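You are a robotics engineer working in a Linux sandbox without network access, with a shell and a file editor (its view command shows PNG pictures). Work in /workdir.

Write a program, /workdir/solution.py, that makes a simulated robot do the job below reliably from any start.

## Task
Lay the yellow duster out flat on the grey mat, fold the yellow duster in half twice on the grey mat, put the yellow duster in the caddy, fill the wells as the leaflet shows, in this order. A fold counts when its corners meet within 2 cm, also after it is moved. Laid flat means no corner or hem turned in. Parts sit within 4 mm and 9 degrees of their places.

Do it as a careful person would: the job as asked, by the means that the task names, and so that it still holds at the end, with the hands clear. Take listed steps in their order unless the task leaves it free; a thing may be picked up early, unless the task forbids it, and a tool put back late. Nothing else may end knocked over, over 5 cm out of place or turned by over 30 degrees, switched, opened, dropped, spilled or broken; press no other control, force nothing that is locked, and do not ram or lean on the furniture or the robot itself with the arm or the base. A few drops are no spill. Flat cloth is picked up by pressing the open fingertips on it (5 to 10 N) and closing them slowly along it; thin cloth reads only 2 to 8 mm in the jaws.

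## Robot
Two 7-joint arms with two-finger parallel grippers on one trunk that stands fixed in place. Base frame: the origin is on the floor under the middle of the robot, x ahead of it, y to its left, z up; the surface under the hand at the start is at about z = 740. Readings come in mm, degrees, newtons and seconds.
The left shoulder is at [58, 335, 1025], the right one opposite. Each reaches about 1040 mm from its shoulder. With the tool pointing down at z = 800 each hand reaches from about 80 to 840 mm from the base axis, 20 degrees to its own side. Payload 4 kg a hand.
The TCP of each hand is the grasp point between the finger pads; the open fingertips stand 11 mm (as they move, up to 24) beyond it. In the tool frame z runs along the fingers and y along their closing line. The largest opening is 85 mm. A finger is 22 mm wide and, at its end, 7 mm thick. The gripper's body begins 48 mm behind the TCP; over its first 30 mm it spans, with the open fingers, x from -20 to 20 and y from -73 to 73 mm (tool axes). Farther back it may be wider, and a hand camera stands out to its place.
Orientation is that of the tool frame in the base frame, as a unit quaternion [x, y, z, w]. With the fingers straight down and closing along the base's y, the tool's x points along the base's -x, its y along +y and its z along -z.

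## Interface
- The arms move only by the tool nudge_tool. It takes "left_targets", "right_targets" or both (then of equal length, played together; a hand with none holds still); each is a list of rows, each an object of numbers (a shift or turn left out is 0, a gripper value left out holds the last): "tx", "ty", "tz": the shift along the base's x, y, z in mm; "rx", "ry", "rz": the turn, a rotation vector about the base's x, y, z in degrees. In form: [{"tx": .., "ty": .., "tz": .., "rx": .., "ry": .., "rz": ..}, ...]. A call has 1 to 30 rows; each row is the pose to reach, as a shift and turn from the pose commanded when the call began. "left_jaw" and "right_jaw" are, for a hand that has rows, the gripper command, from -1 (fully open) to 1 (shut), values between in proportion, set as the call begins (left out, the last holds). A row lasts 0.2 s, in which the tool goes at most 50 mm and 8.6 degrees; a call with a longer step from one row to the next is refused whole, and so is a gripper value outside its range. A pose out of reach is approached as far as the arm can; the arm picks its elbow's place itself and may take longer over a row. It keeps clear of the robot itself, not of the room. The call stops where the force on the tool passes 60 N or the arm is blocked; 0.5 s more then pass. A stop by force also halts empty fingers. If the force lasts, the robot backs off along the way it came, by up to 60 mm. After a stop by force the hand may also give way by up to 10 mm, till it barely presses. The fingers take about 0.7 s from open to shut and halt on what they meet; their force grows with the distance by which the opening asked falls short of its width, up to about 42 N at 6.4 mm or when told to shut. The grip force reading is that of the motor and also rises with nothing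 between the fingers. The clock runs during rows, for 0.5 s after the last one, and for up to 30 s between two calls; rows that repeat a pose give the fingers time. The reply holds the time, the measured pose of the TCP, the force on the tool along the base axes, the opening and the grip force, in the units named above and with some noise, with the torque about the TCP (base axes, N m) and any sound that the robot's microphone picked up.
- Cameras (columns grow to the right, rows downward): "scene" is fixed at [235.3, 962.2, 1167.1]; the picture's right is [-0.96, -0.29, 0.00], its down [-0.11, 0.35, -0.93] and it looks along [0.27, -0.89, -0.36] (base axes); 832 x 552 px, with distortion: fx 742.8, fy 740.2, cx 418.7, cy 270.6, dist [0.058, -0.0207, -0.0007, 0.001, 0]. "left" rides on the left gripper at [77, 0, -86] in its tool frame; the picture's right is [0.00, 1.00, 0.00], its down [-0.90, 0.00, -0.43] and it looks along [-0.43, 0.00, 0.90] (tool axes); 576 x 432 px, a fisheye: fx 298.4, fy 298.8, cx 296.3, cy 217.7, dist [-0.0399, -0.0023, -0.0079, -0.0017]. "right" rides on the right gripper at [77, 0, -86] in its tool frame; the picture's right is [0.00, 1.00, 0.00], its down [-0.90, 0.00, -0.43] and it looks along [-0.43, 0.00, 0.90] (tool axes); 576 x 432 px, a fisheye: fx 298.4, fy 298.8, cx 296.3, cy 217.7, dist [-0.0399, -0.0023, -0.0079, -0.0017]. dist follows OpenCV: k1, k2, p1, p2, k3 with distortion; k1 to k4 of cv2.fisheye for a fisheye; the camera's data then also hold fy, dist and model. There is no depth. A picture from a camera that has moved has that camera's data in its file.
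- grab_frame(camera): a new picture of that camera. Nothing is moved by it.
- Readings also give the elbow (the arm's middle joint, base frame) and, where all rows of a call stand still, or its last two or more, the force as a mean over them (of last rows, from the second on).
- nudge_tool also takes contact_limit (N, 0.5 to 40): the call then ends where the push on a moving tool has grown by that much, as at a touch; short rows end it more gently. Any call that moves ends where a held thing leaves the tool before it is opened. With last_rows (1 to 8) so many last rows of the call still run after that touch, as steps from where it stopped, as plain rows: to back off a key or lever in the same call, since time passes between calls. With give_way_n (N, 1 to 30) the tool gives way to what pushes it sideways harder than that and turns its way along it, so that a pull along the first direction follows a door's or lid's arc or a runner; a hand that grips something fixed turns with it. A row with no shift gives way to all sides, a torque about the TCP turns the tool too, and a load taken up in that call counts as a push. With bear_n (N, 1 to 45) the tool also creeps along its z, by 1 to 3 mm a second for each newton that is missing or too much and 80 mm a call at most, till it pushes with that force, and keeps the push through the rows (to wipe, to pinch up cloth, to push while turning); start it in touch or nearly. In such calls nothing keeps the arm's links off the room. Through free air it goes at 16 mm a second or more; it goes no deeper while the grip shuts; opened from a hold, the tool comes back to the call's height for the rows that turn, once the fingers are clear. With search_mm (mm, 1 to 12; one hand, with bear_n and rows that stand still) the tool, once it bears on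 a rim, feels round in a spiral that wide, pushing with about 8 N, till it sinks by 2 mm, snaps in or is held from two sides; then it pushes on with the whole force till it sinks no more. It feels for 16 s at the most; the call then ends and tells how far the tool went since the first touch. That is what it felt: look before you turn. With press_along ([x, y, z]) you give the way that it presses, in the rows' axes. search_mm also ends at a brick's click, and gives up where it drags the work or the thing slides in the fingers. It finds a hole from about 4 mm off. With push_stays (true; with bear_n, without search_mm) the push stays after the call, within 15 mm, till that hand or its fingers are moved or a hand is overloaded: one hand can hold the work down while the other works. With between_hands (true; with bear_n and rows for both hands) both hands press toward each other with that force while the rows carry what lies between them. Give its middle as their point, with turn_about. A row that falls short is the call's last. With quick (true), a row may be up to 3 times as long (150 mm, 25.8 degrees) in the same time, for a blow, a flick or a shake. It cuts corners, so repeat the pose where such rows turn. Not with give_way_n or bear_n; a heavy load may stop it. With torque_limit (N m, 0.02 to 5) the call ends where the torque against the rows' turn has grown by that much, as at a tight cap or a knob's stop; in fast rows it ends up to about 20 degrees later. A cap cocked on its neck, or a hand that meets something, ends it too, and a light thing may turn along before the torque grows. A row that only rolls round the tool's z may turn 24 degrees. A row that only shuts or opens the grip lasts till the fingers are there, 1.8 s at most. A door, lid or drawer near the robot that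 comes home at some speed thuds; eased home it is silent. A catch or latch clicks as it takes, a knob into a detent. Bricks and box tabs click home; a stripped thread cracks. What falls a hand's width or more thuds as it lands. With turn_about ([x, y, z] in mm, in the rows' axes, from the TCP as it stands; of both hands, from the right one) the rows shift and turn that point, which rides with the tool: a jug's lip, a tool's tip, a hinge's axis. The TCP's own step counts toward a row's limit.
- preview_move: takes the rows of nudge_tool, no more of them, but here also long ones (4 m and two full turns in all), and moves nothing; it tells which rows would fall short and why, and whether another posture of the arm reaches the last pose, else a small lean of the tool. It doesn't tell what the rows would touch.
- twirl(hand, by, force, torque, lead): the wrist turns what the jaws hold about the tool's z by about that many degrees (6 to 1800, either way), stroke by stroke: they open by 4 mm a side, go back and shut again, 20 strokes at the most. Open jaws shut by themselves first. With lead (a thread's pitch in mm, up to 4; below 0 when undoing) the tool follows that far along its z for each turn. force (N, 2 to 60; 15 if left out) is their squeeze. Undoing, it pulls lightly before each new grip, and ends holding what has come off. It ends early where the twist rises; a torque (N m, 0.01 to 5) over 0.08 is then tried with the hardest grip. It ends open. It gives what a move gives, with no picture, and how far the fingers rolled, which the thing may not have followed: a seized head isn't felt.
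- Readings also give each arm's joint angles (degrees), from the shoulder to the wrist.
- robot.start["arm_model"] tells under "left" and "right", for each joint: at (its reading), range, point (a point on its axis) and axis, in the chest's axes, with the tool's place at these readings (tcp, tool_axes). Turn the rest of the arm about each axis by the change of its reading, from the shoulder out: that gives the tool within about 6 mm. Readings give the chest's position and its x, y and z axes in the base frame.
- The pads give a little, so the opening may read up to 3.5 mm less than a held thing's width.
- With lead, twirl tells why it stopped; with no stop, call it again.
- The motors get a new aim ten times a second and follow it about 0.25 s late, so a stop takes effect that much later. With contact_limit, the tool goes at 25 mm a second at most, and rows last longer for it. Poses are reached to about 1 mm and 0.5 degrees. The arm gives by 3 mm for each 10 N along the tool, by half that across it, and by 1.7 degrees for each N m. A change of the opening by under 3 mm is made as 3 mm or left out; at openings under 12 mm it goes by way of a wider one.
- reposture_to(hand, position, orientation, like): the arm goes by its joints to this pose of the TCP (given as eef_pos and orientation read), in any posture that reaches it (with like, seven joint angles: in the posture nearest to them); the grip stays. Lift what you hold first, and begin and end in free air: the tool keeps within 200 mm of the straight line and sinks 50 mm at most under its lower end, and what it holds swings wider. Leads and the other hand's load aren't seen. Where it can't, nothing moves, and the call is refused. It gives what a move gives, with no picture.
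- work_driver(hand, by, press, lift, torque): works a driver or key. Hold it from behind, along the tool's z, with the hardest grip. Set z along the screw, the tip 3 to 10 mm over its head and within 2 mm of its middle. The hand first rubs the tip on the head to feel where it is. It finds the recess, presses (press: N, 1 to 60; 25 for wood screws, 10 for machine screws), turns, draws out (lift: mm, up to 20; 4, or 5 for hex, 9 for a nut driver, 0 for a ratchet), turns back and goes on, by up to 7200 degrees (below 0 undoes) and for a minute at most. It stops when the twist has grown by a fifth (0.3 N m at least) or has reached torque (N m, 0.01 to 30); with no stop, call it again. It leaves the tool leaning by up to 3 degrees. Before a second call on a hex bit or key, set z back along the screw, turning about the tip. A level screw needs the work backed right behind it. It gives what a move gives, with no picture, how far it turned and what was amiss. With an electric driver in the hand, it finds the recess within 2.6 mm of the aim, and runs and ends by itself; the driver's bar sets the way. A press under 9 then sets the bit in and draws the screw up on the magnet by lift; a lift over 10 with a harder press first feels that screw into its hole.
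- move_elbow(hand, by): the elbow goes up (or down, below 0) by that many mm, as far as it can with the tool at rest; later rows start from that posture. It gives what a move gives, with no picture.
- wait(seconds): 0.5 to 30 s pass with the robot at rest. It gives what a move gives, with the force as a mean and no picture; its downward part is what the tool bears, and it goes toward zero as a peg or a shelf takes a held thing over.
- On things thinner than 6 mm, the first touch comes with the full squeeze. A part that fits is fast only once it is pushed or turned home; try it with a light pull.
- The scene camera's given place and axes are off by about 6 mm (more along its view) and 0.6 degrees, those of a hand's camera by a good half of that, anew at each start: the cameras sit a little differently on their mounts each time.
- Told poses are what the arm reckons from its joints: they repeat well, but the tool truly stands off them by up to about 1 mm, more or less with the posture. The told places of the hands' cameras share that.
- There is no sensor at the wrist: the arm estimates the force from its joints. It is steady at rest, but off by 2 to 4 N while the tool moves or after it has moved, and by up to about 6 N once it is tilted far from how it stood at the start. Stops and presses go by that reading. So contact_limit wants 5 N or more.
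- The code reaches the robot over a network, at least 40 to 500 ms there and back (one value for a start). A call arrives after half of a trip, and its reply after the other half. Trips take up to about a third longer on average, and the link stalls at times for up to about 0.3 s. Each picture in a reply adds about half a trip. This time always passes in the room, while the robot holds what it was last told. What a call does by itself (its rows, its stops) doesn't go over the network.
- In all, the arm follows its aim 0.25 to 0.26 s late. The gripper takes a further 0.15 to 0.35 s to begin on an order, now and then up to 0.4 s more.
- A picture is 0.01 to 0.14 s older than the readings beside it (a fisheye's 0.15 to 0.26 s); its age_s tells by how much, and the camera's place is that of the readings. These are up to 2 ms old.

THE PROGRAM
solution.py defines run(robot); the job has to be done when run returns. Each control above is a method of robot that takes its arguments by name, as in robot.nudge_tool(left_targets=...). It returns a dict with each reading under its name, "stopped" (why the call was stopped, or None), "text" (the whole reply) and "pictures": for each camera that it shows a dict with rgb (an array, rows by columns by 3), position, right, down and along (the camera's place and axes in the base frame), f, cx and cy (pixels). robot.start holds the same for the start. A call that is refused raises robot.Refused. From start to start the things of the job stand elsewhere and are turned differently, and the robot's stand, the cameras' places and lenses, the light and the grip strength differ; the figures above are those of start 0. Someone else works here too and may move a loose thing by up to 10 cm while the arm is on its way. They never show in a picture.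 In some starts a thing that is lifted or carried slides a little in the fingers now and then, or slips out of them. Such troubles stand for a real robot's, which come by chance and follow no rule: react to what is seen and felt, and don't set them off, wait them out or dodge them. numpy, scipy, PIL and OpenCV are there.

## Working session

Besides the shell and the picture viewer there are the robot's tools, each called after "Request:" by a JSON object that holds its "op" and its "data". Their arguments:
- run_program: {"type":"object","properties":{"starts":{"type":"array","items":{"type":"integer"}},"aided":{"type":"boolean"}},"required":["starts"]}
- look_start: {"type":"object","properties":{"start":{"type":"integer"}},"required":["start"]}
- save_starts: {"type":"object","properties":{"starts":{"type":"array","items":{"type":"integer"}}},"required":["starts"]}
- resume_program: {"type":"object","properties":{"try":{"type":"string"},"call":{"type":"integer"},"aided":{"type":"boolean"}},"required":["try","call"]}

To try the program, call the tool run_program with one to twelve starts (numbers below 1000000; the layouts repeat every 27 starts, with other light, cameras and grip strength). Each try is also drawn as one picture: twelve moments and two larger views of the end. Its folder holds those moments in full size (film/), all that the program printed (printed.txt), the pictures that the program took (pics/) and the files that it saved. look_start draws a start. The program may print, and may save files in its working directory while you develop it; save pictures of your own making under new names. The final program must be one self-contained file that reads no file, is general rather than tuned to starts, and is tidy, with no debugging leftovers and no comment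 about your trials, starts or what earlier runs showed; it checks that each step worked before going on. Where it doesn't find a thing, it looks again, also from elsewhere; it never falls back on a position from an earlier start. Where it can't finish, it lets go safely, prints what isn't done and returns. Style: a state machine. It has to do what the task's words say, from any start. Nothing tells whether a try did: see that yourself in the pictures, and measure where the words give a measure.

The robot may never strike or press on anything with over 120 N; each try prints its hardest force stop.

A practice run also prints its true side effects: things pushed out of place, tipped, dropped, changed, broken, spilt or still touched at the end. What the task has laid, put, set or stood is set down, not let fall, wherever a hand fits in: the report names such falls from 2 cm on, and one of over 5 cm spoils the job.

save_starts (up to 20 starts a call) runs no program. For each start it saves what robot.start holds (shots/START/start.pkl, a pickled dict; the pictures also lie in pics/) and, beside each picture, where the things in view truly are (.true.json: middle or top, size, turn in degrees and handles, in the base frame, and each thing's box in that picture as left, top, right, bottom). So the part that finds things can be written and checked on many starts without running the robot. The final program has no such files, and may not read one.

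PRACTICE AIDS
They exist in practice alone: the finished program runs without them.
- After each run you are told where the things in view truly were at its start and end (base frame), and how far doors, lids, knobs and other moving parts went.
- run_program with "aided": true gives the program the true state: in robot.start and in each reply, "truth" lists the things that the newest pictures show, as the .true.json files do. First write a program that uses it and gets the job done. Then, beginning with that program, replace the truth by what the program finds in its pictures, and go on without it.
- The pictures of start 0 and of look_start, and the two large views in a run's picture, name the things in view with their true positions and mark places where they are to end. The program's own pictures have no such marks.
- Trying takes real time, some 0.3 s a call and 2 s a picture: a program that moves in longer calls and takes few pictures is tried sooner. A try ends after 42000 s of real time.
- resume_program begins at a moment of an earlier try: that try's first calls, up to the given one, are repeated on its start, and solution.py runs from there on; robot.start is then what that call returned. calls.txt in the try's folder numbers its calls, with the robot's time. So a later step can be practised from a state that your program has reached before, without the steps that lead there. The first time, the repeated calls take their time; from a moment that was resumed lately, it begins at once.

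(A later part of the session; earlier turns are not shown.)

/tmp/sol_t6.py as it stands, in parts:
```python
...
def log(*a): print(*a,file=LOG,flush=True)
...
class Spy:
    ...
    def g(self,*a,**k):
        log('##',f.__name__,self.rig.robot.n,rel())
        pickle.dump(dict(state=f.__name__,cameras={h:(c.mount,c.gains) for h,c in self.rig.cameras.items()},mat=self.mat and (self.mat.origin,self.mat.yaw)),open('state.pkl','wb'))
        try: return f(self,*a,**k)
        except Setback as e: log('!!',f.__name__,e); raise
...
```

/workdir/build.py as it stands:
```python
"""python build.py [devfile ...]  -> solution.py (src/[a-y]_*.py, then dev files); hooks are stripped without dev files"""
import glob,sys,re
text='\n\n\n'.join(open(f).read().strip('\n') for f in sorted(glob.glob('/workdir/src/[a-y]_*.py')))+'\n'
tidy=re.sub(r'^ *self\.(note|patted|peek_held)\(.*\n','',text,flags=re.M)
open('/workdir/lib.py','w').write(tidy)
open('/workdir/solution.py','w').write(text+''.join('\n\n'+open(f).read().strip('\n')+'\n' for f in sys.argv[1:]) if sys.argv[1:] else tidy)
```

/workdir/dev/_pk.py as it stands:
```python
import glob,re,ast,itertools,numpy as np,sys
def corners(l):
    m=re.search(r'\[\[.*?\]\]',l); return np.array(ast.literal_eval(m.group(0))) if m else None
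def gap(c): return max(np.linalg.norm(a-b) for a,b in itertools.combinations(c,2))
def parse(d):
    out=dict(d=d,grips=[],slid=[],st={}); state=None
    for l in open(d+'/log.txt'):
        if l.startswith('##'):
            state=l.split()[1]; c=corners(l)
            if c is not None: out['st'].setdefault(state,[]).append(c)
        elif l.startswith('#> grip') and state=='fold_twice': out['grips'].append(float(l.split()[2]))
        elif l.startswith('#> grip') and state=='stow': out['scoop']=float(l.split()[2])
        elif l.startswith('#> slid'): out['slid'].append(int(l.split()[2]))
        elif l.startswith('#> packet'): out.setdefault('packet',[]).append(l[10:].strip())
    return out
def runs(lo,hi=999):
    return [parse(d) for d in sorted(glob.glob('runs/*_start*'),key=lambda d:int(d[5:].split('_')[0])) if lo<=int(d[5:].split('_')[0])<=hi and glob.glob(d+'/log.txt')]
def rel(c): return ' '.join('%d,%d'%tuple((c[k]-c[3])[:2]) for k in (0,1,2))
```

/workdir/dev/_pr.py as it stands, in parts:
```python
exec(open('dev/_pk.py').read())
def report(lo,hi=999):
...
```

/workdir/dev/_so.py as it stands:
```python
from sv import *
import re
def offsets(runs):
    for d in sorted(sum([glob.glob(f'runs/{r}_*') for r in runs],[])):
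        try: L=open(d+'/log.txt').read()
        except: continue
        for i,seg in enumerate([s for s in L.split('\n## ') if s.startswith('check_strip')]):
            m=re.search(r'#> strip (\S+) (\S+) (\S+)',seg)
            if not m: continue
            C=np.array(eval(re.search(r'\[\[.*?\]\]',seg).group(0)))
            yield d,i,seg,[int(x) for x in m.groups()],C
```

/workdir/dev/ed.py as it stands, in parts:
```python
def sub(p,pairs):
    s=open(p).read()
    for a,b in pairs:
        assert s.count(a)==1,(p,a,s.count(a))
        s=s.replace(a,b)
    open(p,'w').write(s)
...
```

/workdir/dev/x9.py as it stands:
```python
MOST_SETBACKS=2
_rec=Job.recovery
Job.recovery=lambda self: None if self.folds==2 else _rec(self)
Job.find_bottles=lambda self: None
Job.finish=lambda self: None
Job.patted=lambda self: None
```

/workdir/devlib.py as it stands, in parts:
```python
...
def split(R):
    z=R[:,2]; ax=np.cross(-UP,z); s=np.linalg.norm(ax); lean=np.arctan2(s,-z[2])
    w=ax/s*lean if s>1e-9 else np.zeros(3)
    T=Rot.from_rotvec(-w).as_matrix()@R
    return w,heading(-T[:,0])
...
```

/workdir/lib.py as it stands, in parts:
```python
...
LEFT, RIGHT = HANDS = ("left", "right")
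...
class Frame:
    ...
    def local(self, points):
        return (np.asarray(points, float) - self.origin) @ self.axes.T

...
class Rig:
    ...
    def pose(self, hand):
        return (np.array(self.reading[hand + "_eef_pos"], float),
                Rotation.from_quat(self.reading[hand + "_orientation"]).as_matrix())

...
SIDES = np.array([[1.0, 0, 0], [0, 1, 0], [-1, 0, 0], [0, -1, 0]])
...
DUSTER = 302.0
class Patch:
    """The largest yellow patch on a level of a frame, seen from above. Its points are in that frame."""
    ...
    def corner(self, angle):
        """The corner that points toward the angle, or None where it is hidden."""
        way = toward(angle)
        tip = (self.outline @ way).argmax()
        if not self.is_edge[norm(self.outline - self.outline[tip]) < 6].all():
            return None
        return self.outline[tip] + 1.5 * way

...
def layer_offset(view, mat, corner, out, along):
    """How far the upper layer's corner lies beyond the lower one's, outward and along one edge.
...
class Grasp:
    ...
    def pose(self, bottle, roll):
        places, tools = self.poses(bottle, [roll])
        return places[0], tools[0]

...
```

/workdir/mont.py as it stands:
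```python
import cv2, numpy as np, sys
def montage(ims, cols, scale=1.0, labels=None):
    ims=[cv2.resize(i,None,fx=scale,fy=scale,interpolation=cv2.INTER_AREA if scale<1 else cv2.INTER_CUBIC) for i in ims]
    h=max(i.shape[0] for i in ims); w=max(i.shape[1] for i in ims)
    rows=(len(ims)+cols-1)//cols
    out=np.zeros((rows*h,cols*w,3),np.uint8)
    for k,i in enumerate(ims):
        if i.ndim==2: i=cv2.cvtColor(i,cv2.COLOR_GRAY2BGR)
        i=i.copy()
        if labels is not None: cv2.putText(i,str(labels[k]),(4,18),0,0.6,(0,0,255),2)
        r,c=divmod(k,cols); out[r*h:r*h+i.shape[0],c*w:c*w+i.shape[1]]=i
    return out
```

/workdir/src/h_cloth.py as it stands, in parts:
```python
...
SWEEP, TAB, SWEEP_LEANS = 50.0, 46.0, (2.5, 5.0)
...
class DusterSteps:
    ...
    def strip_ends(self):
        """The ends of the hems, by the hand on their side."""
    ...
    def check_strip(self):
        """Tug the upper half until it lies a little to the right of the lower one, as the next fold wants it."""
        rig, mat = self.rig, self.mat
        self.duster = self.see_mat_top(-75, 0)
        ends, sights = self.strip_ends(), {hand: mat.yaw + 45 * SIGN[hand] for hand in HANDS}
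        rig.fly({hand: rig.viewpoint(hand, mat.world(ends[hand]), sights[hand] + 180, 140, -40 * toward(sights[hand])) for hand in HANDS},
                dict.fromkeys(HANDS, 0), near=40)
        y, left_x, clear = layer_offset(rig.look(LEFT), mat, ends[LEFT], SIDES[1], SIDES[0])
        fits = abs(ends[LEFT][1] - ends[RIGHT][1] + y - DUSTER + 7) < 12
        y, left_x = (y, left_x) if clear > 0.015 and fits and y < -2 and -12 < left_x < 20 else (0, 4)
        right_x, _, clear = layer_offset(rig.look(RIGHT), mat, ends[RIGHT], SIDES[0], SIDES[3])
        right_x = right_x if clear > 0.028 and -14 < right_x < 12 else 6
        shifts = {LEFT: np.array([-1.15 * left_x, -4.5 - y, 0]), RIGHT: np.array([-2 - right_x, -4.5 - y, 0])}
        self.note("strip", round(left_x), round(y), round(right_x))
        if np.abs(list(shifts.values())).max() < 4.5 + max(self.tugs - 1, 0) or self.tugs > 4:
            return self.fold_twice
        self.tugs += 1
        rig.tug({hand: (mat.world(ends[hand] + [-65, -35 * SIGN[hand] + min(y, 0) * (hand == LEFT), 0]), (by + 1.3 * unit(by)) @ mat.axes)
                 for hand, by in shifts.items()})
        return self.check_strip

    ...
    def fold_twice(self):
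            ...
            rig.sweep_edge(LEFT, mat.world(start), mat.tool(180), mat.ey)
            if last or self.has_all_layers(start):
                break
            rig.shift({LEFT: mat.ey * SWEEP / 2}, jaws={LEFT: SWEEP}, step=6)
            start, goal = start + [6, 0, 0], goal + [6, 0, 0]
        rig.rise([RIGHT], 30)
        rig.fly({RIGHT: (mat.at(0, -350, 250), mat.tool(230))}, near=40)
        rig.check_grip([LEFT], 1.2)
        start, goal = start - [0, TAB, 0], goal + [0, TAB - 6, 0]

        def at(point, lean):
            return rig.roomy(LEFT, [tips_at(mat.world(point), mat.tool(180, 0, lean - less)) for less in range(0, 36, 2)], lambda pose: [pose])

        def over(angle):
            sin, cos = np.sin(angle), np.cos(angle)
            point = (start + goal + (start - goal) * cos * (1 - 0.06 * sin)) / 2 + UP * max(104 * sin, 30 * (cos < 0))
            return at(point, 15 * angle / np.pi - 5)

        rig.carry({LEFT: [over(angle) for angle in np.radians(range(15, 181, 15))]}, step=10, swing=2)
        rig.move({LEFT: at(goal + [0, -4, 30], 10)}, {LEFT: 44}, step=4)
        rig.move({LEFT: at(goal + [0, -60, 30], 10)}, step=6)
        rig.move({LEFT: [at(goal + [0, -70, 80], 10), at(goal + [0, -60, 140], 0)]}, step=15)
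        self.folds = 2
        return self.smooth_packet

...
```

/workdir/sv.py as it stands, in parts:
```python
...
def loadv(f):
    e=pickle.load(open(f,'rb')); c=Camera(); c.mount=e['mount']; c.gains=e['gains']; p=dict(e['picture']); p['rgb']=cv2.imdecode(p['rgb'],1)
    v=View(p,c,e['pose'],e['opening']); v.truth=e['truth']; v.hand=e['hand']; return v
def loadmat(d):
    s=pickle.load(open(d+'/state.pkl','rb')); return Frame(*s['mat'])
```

```bash
cd /workdir; python build.py; python - <<'E'
exec(open('dev/_so.py').read())
class J(DusterSteps): pass
rows=[]
for d,i,seg,m,C in offsets(range(113,127)):
    looks=[(int(l.split()[0]),l.split()[2]) for l in seg.split('\n') if ' look ' in l]
    try:
        vs=[loadv(f'{d}/view{n:03d}{h[0]}.pkl') for n,h in looks]
    except FileNotFoundError: continue
    mat=loadmat(d); j=J(); j.duster=Patch(vs[:-2],mat,(-300,300),(-300,300)); ends=j.strip_ends()
    y,lx,cl=layer_offset(vs[-2],mat,ends[LEFT],SIDES[1],SIDES[0]); rx,ry,cr=layer_offset(vs[-1],mat,ends[RIGHT],SIDES[0],SIDES[3])
    fit=ends[LEFT][1]-ends[RIGHT][1]+y-DUSTER+7
    p=j.duster
    rows.append([int(d[5:8]),int(d[-3:]),i,*(C[1]-C[2])[:2],lx,y,cl*1000,fit,*(C[0]-C[3])[:2],rx,-ry,cr*1000])
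R=np.array(rows); pickle.dump(R,open('dev/offs.pkl','wb')); np.set_printoptions(precision=0,suppress=True,linewidth=160,threshold=100000)
print(len(R))
big=(np.abs(R[:,3])>12)|(R[:,4]<-16)|(R[:,4]>3)|(np.abs(R[:,9])>12)|(R[:,5]>20)|(R[:,5]<-12)|(R[:,11]>12)|(R[:,11]<-14)
print('run st i | true lx ly | lx y clear fit | true rx ry | rx ry clear'); print(R[big])
E
```

```text
161
run st i | true lx ly | lx y clear fit | true rx ry | rx ry clear
[[114. 418.   0.  27. -19.  26. -20.  40.  -1.   5. -18.   5. -40.  10.]
 [114. 433.   0.   4.  -6.   2.  -8.  49.  -0.   8. -13. -15.   2.   9.]
 [114. 435.   0.   0.   5.  -2. -20.   8. -18.   8. -10. -25.   2.   7.]
 [115. 418.   0.  13.  -7.  11. -10.  43.  -1.   2. -11.   1. -32.  32.]
 [115. 443.   0.   5.  -8.   4. -10.  45.   1.  12. -14. -38.   6.   7.]
 [115. 446.   0.  23. -18.  24. -18.  36.   0.  -1. -20.   0. -24.  35.]
 [121. 704.   0.   7.  -9.   2. -15.  38.  -8.  16. -20.  -2. -18.  39.]
 [121. 704.   1. -28.   7.  38.  -1.  11.  -1.  28.   5.  -3.  -0.   4.]
 [121. 704.   2. -38.  12.  -2. -32.  13. -32.  26.   7.   8. -39.  12.]
 [121. 704.   3. -42.   8.  36.   2.  12.   3.  16.   5.   3. -33.  32.]
 [121. 706.   0.   3.  -2.  43.  -1.  37.   4.   4. -11.   3. -32.  24.]
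 [121. 706.   1. -48.  -2. -21. -50.  11. -48.  -5.  -7.  -5. -12.  46.]
 [121. 706.   2. -53.  -6. -22. -49.   5. -44.  -2.  -9.  -2. -18.  24.]
 [121. 706.   3. -58. -10.  -2. -12.   5.  -2. -12. -16.  -8. -18.  41.]
 [125. 704.   0.   4.  -3.   2.  -6.  26.  -1.  12.  -8. -14.   2.   6.]
 [125. 724.   0.  48. -30.   2.  -4.   8.  15.   9. -31. -34.   6.   9.]
 [125. 724.   1.  45. -35.  42. -28.  12.   0.  -2. -36.   3. -36.  28.]
 [125. 724.   2.  40. -41.  40. -39.  26.  -3. -12. -41.  -5. -42.  21.]
 [125. 724.   3.  39. -45.  38. -51.  48. -11. -22. -46.  -4.   1.  13.]
 [125. 724.   4.  37. -51.  22. -52.  46.  -7. -31. -50.  -7.   2.   8.]
 [125. 724.   6.  35. -57.   4. -53.  46. -11. -38. -55.   3. -28.   8.]
 [125. 724.   7.  26. -16.  25. -10.  39. -28. -29. -34. -30. -62.  15.]
 [125. 724.   8.  24. -20.  24. -15.  40. -46. -36. -42.   1.  48.  14.]
 [125. 724.   9.  21. -24.  20. -19.  42. -54. -39. -49. -44.  -7.  29.]
 [125. 724.  10.  17. -29.  16. -26.  39. -61. -43. -52. -45. -18.  31.]
 [125. 724.  11.  14. -35.  12. -33.  40. -68. -49. -54. -44.  21.  31.]
 [125. 733.   0.   2.   8.  -2. -22.   9. -23.  53. -42. -32.   6.   9.]
 [125. 733.   1.  -1.   5.  -5. -21.   9. -20.  41. -49.  -2.   0.  10.]
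 [125. 733.   2.  -4.   3.  -0.  -3.  30.  -0.  36. -53.  -3.   1.  11.]
 [125. 733.   3.  -1.   0.  -0.  -6.  38.   0.  28. -55.  -3.   0.   6.]
 [125. 733.   4.   1.  -3.  -2.  -7.  43.  -2.  21. -56.  -3.   1.  10.]
 [125. 733.   5.   3.  -5.  -0.  -9.  45.  -6.  15. -53.  -2.  -0.   9.]
 [126. 737.   1.  -2.  -3.  35.   0.  22.   5.   1. -10.  -1. -20.  45.]
 [126. 741.   1.   0.   2.  40.  -0.  30.   4.   3.  -5.   1. -26.  43.]]
```

```bash
cd /workdir; python - <<'E'
exec(open('dev/_pk.py').read())
from sv import *
rows=[];ims=[]
for r in runs(115,125):
    L=open(r['d']+'/log.txt').read(); s=r['st']
    if 'smooth_packet' not in s or 'fold_twice' not in s or 'stow' not in s: continue
    seg=[x for x in L.split('\n## ') if x.startswith('fold_twice')][-1]
    looks=[l for l in seg.split('\n') if ' look ' in l]
    if not looks: continue
    b=s['fold_twice'][-1]; a=corners(looks[-1]); f=s['stow'][0]
    mat=loadmat(r['d']); n=int(looks[-1].split()[0])
    try:
        v=loadv(f"{r['d']}/view{n:03d}l.pkl"); g=mat.local(v.pose[0]); p=Patch([v],mat,(g[0]+20,g[0]+140),(g[1]-60,g[1]+90),4); c=p.corner(45)
    except Exception as e: continue
    if c is None: c=np.full(3,np.nan)
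    print(r['d'][5:].replace('start',''),len(looks),'moved c1',(a[1]-b[1])[:2],'c2',(a[2]-b[2])[:2],'z',a[1:3,2],'| from grip c1',(a[1]-g)[:2].round(),'c2',(a[2]-g)[:2].round(),'seen',(c-g)[:2].round(),'| end',rel(f),'(%d)'%gap(f))
E
```

```text
115_446 2 moved c1 [-23  -7] c2 [-28 -10] z [4 1] | from grip c1 [62. 25.] c2 [34. 40.] seen [66. 20.] | end -1,-21 -7,-12 -30,-22 (37)
115_449 1 moved c1 [-10  -6] c2 [-19   1] z [3 3] | from grip c1 [78. 29.] c2 [68. 40.] seen [68. 38.] | end -2,-22 -5,-21 -4,-16 (22)
115_418 3 moved c1 [-24  -7] c2 [-24  -3] z [2 1] | from grip c1 [61. 38.] c2 [62. 43.] seen [63. 41.] | end 3,-6 -3,-14 -5,-5 (15)
115_453 1 moved c1 [-13  -8] c2 [-19  -4] z [6 1] | from grip c1 [73. 31.] c2 [68. 40.] seen [69. 38.] | end 7,-8 4,-6 2,-6 (11)
115_443 1 moved c1 [-17  -5] c2 [-20  -3] z [2 1] | from grip c1 [68. 33.] c2 [64. 41.] seen [67. 38.] | end 8,-15 2,-15 2,-14 (17)
115_454 1 moved c1 [-19  -7] c2 [-27  -5] z [1 1] | from grip c1 [67. 29.] c2 [56. 37.] seen [70. 26.] | end 1,-18 1,-16 -3,-17 (19)
115_432 1 moved c1 [-15  -3] c2 [-20   1] z [1 1] | from grip c1 [75. 33.] c2 [68. 40.] seen [74. 31.] | end -3,-15 1,-14 -3,-12 (15)
115_401 1 moved c1 [-12  -7] c2 [-20  -2] z [1 1] | from grip c1 [75. 33.] c2 [65. 42.] seen [75. 31.] | end 3,-16 5,-14 1,-13 (16)
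115_438 1 moved c1 [-14  -4] c2 [-20  -1] z [2 1] | from grip c1 [71. 30.] c2 [65. 39.] seen [66. 38.] | end 1,-13 3,-11 1,-9 (14)
115_458 1 moved c1 [-25  -4] c2 [-20  -2] z [6 1] | from grip c1 [59. 34.] c2 [63. 41.] seen [65. 39.] | end 2,-12 3,-9 2,-7 (13)
115_423 1 moved c1 [-17 -10] c2 [-24  -7] z [1 1] | from grip c1 [67. 29.] c2 [58. 36.] seen [68. 27.] | end 2,-13 -3,-9 -5,-8 (13)
115_414 1 moved c1 [-17  -8] c2 [-21  -5] z [2 1] | from grip c1 [63. 33.] c2 [61. 42.] seen [63. 40.] | end 4,-12 -3,-13 -1,-7 (13)
116_535 1 moved c1 [-17  -5] c2 [-21  -3] z [2 1] | from grip c1 [68. 34.] c2 [66. 41.] seen [69. 37.] | end 2,-15 2,-14 3,-10 (15)
116_562 1 moved c1 [-27  -3] c2 [-20   0] z [2 1] | from grip c1 [59. 33.] c2 [63. 39.] seen [65. 37.] | end 2,-13 -1,-16 -2,-13 (16)
116_516 1 moved c1 [-11  -5] c2 [-15  -2] z [2 1] | from grip c1 [76. 35.] c2 [73. 42.] seen [74. 39.] | end 6,-7 9,2 4,1 (10)
116_543 1 moved c1 [-18  -6] c2 [-20  -2] z [2 1] | from grip c1 [68. 35.] c2 [65. 44.] seen [67. 40.] | end 2,-14 2,-12 2,-6 (14)
116_508 1 moved c1 [-21  -6] c2 [-19  -2] z [2 1] | from grip c1 [66. 31.] c2 [68. 40.] seen [69. 38.] | end 6,-13 -2,-15 0,-6 (15)
116_513 1 moved c1 [-22  -8] c2 [-20  -1] z [13 11] | from grip c1 [64. 26.] c2 [62. 37.] seen [62. 39.] | end 1,-13 -10,-15 -7,-9 (18)
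116_557 1 moved c1 [-14  -4] c2 [-18  -2] z [2 1] | from grip c1 [72. 34.] c2 [67. 41.] seen [69. 39.] | end -1,-14 6,-6 4,-2 (15)
116_540 1 moved c1 [-14  -4] c2 [-21  -1] z [1 1] | from grip c1 [74. 33.] c2 [66. 41.] seen [74. 30.] | end -1,-16 -1,-18 -4,-16 (19)
116_503 1 moved c1 [-14  -4] c2 [-21  -3] z [1 1] | from grip c1 [74. 34.] c2 [66. 40.] seen [75. 32.] | end 4,-17 7,-17 2,-14 (18)
116_530 1 moved c1 [-28  -4] c2 [-21  -2] z [2 1] | from grip c1 [60. 34.] c2 [66. 41.] seen [68. 37.] | end 1,-13 1,-11 3,-8 (13)
116_486 1 moved c1 [-18  -5] c2 [-24  -3] z [2 1] | from grip c1 [69. 34.] c2 [63. 38.] seen [69. 34.] | end 4,-16 1,-21 0,-12 (21)
116_489 2 moved c1 [-13  -5] c2 [-26  -3] z [1 1] | from grip c1 [72. 31.] c2 [57. 40.] seen [72. 30.] | end 2,-20 -1,-14 -5,-11 (20)
125_732 1 moved c1 [-10  -8] c2 [-19  -2] z [1 1] | from grip c1 [72. 26.] c2 [64. 38.] seen [66. 37.] | end -2,-12 1,-5 -3,-6 (12)
125_735 2 moved c1 [-17  -5] c2 [-21  -3] z [1 1] | from grip c1 [64. 34.] c2 [59. 41.] seen [62. 38.] | end 1,-10 4,-19 3,-12 (19)
125_724 1 moved c1 [-13   0] c2 [-36 -12] z [ 1 10] | from grip c1 [86. 19.] c2 [49. 42.] seen [86. 18.] | end -58,-62 -10,-11 -4,-63 (84)
125_723 1 moved c1 [-15  -9] c2 [-20  -4] z [2 1] | from grip c1 [69. 31.] c2 [68. 41.] seen [69. 40.] | end -3,-15 1,-9 3,-6 (15)
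125_733 1 moved c1 [-16   1] c2 [-13   0] z [7 7] | from grip c1 [72. 24.] c2 [72. 28.] seen [72. 28.] | end 9,-55 -9,-58 -3,-52 (58)
125_730 1 moved c1 [-23  -6] c2 [-26  -8] z [4 1] | from grip c1 [64. 29.] c2 [57. 34.] seen [65. 30.] | end 1,-16 -5,-18 -9,-12 (18)
125_704 1 moved c1 [-25  -8] c2 [-28  -8] z [11  1] | from grip c1 [60. 33.] c2 [55. 37.] seen [59. 33.] | end 7,-9 -18,-27 -15,-20 (32)
125_706 1 moved c1 [-17  -5] c2 [-19  -1] z [2 1] | from grip c1 [70. 35.] c2 [67. 42.] seen [69. 38.] | end 0,-11 5,-6 2,0 (15)
125_703 1 moved c1 [-13  -1] c2 [-16   2] z [6 2] | from grip c1 [74. 35.] c2 [73. 42.] seen [74. 41.] | end -5,-12 5,-5 7,1 (18)
125_707 1 moved c1 [-20  -8] c2 [-19  -4] z [2 1] | from grip c1 [66. 32.] c2 [67. 40.] seen [70. 38.] | end 0,-8 -5,-16 -1,-5 (16)
125_731 1 moved c1 [-13  -7] c2 [-21  -1] z [2 1] | from grip c1 [72. 32.] c2 [64. 42.] seen [66. 39.] | end 0,-16 1,-11 0,-7 (16)
125_734 1 moved c1 [-12  -5] c2 [-19  -3] z [1 1] | from grip c1 [77. 32.] c2 [69. 40.] seen [76. 31.] | end -3,-20 1,-14 -1,-9 (20)
```

```bash
cd /workdir; python - <<'E'
exec(open('dev/_pk.py').read())
np.set_printoptions(precision=1,suppress=True,linewidth=170)
S={k:[] for k in ('strip','fold','patted','pat','in','end')}; meas=[]
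for r in runs(115,125):
    s=r['st']
    if not all(k in s for k in ('fold_twice','smooth_packet','stow','check_stowed')): continue
    b=s['fold_twice'][-1]
    if gap(s['stow'][0])>26 or len(r['grips'])>1: continue
    L=open(r['d']+'/log.txt').read(); m=[int(x) for x in re.findall(r'#> strip (\S+) (\S+) (\S+)',L)[-1]]
    f=lambda c:[*(c[0]-c[3])[:2],*(c[1]-c[3])[:2],*(c[2]-c[3])[:2],c[2,2]-c[3,2],gap(c)]
    S['strip'].append([*(b[0]-b[3])[:2],*(b[1]-b[2])[:2],*m,(b[2]-b[3])[1]])
    S['fold'].append(f(s['smooth_packet'][0])); S['pat'].append(f(s['stow'][0])); S['in'].append(f(s['check_stowed'][0]))
    if 'patted' in s: S['patted'].append(f(s['patted'][0]))
    if r['d'][5:8]=='125': S['end'].append(f(s['check_stowed'][-1]))
for k,v in S.items():
    v=np.array(v,float); print(k,len(v),'mean',v.mean(0),'sd',v.std(0), 'gaps' ,np.sort(v[:,-1])[-8:])
A=np.array(S['strip'],float); P=np.array(S['pat'],float); I=np.array(S['in'],float)
print('corr strip(c0y,c1y,measy,len) vs pat c0y,c1y,c2y,gap; in gap'); print(np.corrcoef(np.c_[A[:,[1,3,5,7]],P[:,[1,3,5,7]],I[:,[1,3,5,7]]].T).round(2))
E
```

```text
strip 38 mean [ -0.3 -10.7   0.4  -4.4   0.3  -6.7  -1.  293.9] sd [3.3 3.4 1.8 1.3 0.9 1.5 2.3 3.1] gaps [297. 297. 297. 298. 299. 299. 301. 301.]
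fold 38 mean [  1.  -12.9   0.6  -9.7   0.4  -1.1  15.7  20.9] sd [3.  3.5 3.8 5.2 3.4 4.3 3.1 2.8] gaps [23.9 24.1 24.2 24.3 24.3 24.7 25.6 26.6]
patted 30 mean [  1.5 -12.9   0.8 -10.3   0.9  -3.3  10.3  16.4] sd [3.  3.6 4.2 5.1 3.2 4.3 1.3 2.3] gaps [17.1 17.7 19.3 19.4 20.1 20.2 21.2 22.1]
pat 38 mean [  0.9 -13.7   0.8 -11.9  -0.2  -8.1   9.3  16.1] sd [3.1 3.6 3.9 5.3 3.5 4.6 1.4 2.6] gaps [18.4 18.7 19.3 19.5 20.1 20.2 21.  22.1]
in 38 mean [ 3.8 -8.5  2.7 -1.   1.7  2.8 11.1 16.3] sd [2.1 2.7 3.2 3.4 3.2 2.7 1.7 2. ] gaps [17.8 18.2 18.4 18.5 18.6 18.7 18.8 19.8]
end 8 mean [ 2.5 -8.2  3.6 -1.6  2.6  1.4  7.6 13.1] sd [1.1 2.3 3.5 3.8 4.3 3.7 1.6 2.6] gaps [ 7.3 11.1 13.1 13.5 14.  14.1 14.5 16.9]
corr strip(c0y,c1y,measy,len) vs pat c0y,c1y,c2y,gap; in gap
[[ 1.   0.2  0.2  0.9  0.9  0.4  0.6 -0.6  0.7  0.4  0.4 -0.4]
 [ 0.2  1.   0.6 -0.1  0.3  0.   0.2  0.   0.2  0.1  0.3 -0.1]
 [ 0.2  0.6  1.  -0.1  0.3 -0.1  0.1  0.1  0.2  0.   0.1 -0.2]
 [ 0.9 -0.1 -0.1  1.   0.8  0.4  0.5 -0.6  0.6  0.3  0.3 -0.4]
 [ 0.9  0.3  0.3  0.8  1.   0.4  0.5 -0.6  0.8  0.4  0.4 -0.6]
 [ 0.4  0.  -0.1  0.4  0.4  1.   0.8 -0.7  0.4  0.8  0.6  0. ]
 [ 0.6  0.2  0.1  0.5  0.5  0.8  1.  -0.6  0.4  0.6  0.8  0. ]
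 [-0.6  0.   0.1 -0.6 -0.6 -0.7 -0.6  1.  -0.5 -0.6 -0.3  0.3]
 [ 0.7  0.2  0.2  0.6  0.8  0.4  0.4 -0.5  1.   0.6  0.6 -0.6]
 [ 0.4  0.1  0.   0.3  0.4  0.8  0.6 -0.6  0.6  1.   0.7 -0.1]
 [ 0.4  0.3  0.1  0.3  0.4  0.6  0.8 -0.3  0.6  0.7  1.   0.1]
 [-0.4 -0.1 -0.2 -0.4 -0.6  0.   0.   0.3 -0.6 -0.1  0.1  1. ]]
```

```bash
cd /workdir; python - <<'E'
exec(open('dev/ed.py').read())
sub('src/h_cloth.py',[("and y < -2 and -12 < left_x < 20 else (0, 4)","and y < -2 and -20 < left_x < 55 else (0, 4)"),
("clear > 0.028 and -14 < right_x < 12 else 6","clear > 0.028 and right_x < 12 else 6"),
("np.array([-1.15 * left_x, -4.5 - y, 0]), RIGHT: np.array([-2 - right_x, -4.5 - y, 0])}","np.array([-1.15 * left_x, -3.8 - y, 0]), RIGHT: np.array([-2 - right_x, -3.8 - y, 0])}"),
("goal + [0, TAB - 6, 0]","goal + [0, TAB - 3, 0]")])
E
python build.py; python -c "exec(open('dev/_smoke.py').read())" 2>&1 | cut -c1-200 | head -8; python build.py dev/log.py dev/x9.py
```

```text
Not done: put it in the caddy; put the silver paint in its well; put the gold paint in its well; put the black paint in its well; put the glue in its well; put the red dauber in its well; put the blue
0 check_stowed!the duster does not lie folded in the caddy
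Not done: put it in the caddy; put the silver paint in its well; put the gold paint in its well; put the black paint in its well; put the glue in its well; put the red dauber in its well; put the blue
1 check_stowed!the duster does not lie folded in the caddy
Not done: put it in the caddy; put the silver paint in its well; put the gold paint in its well; put the black paint in its well; put the glue in its well; put the red dauber in its well; put the blue
2 check_stowed!the duster does not lie folded in the caddy
Not done: put it in the caddy; put the silver paint in its well; put the gold paint in its well; put the black paint in its well; put the glue in its well; put the red dauber in its well; put the blue
3 check_stowed!the duster does not lie folded in the caddy
```

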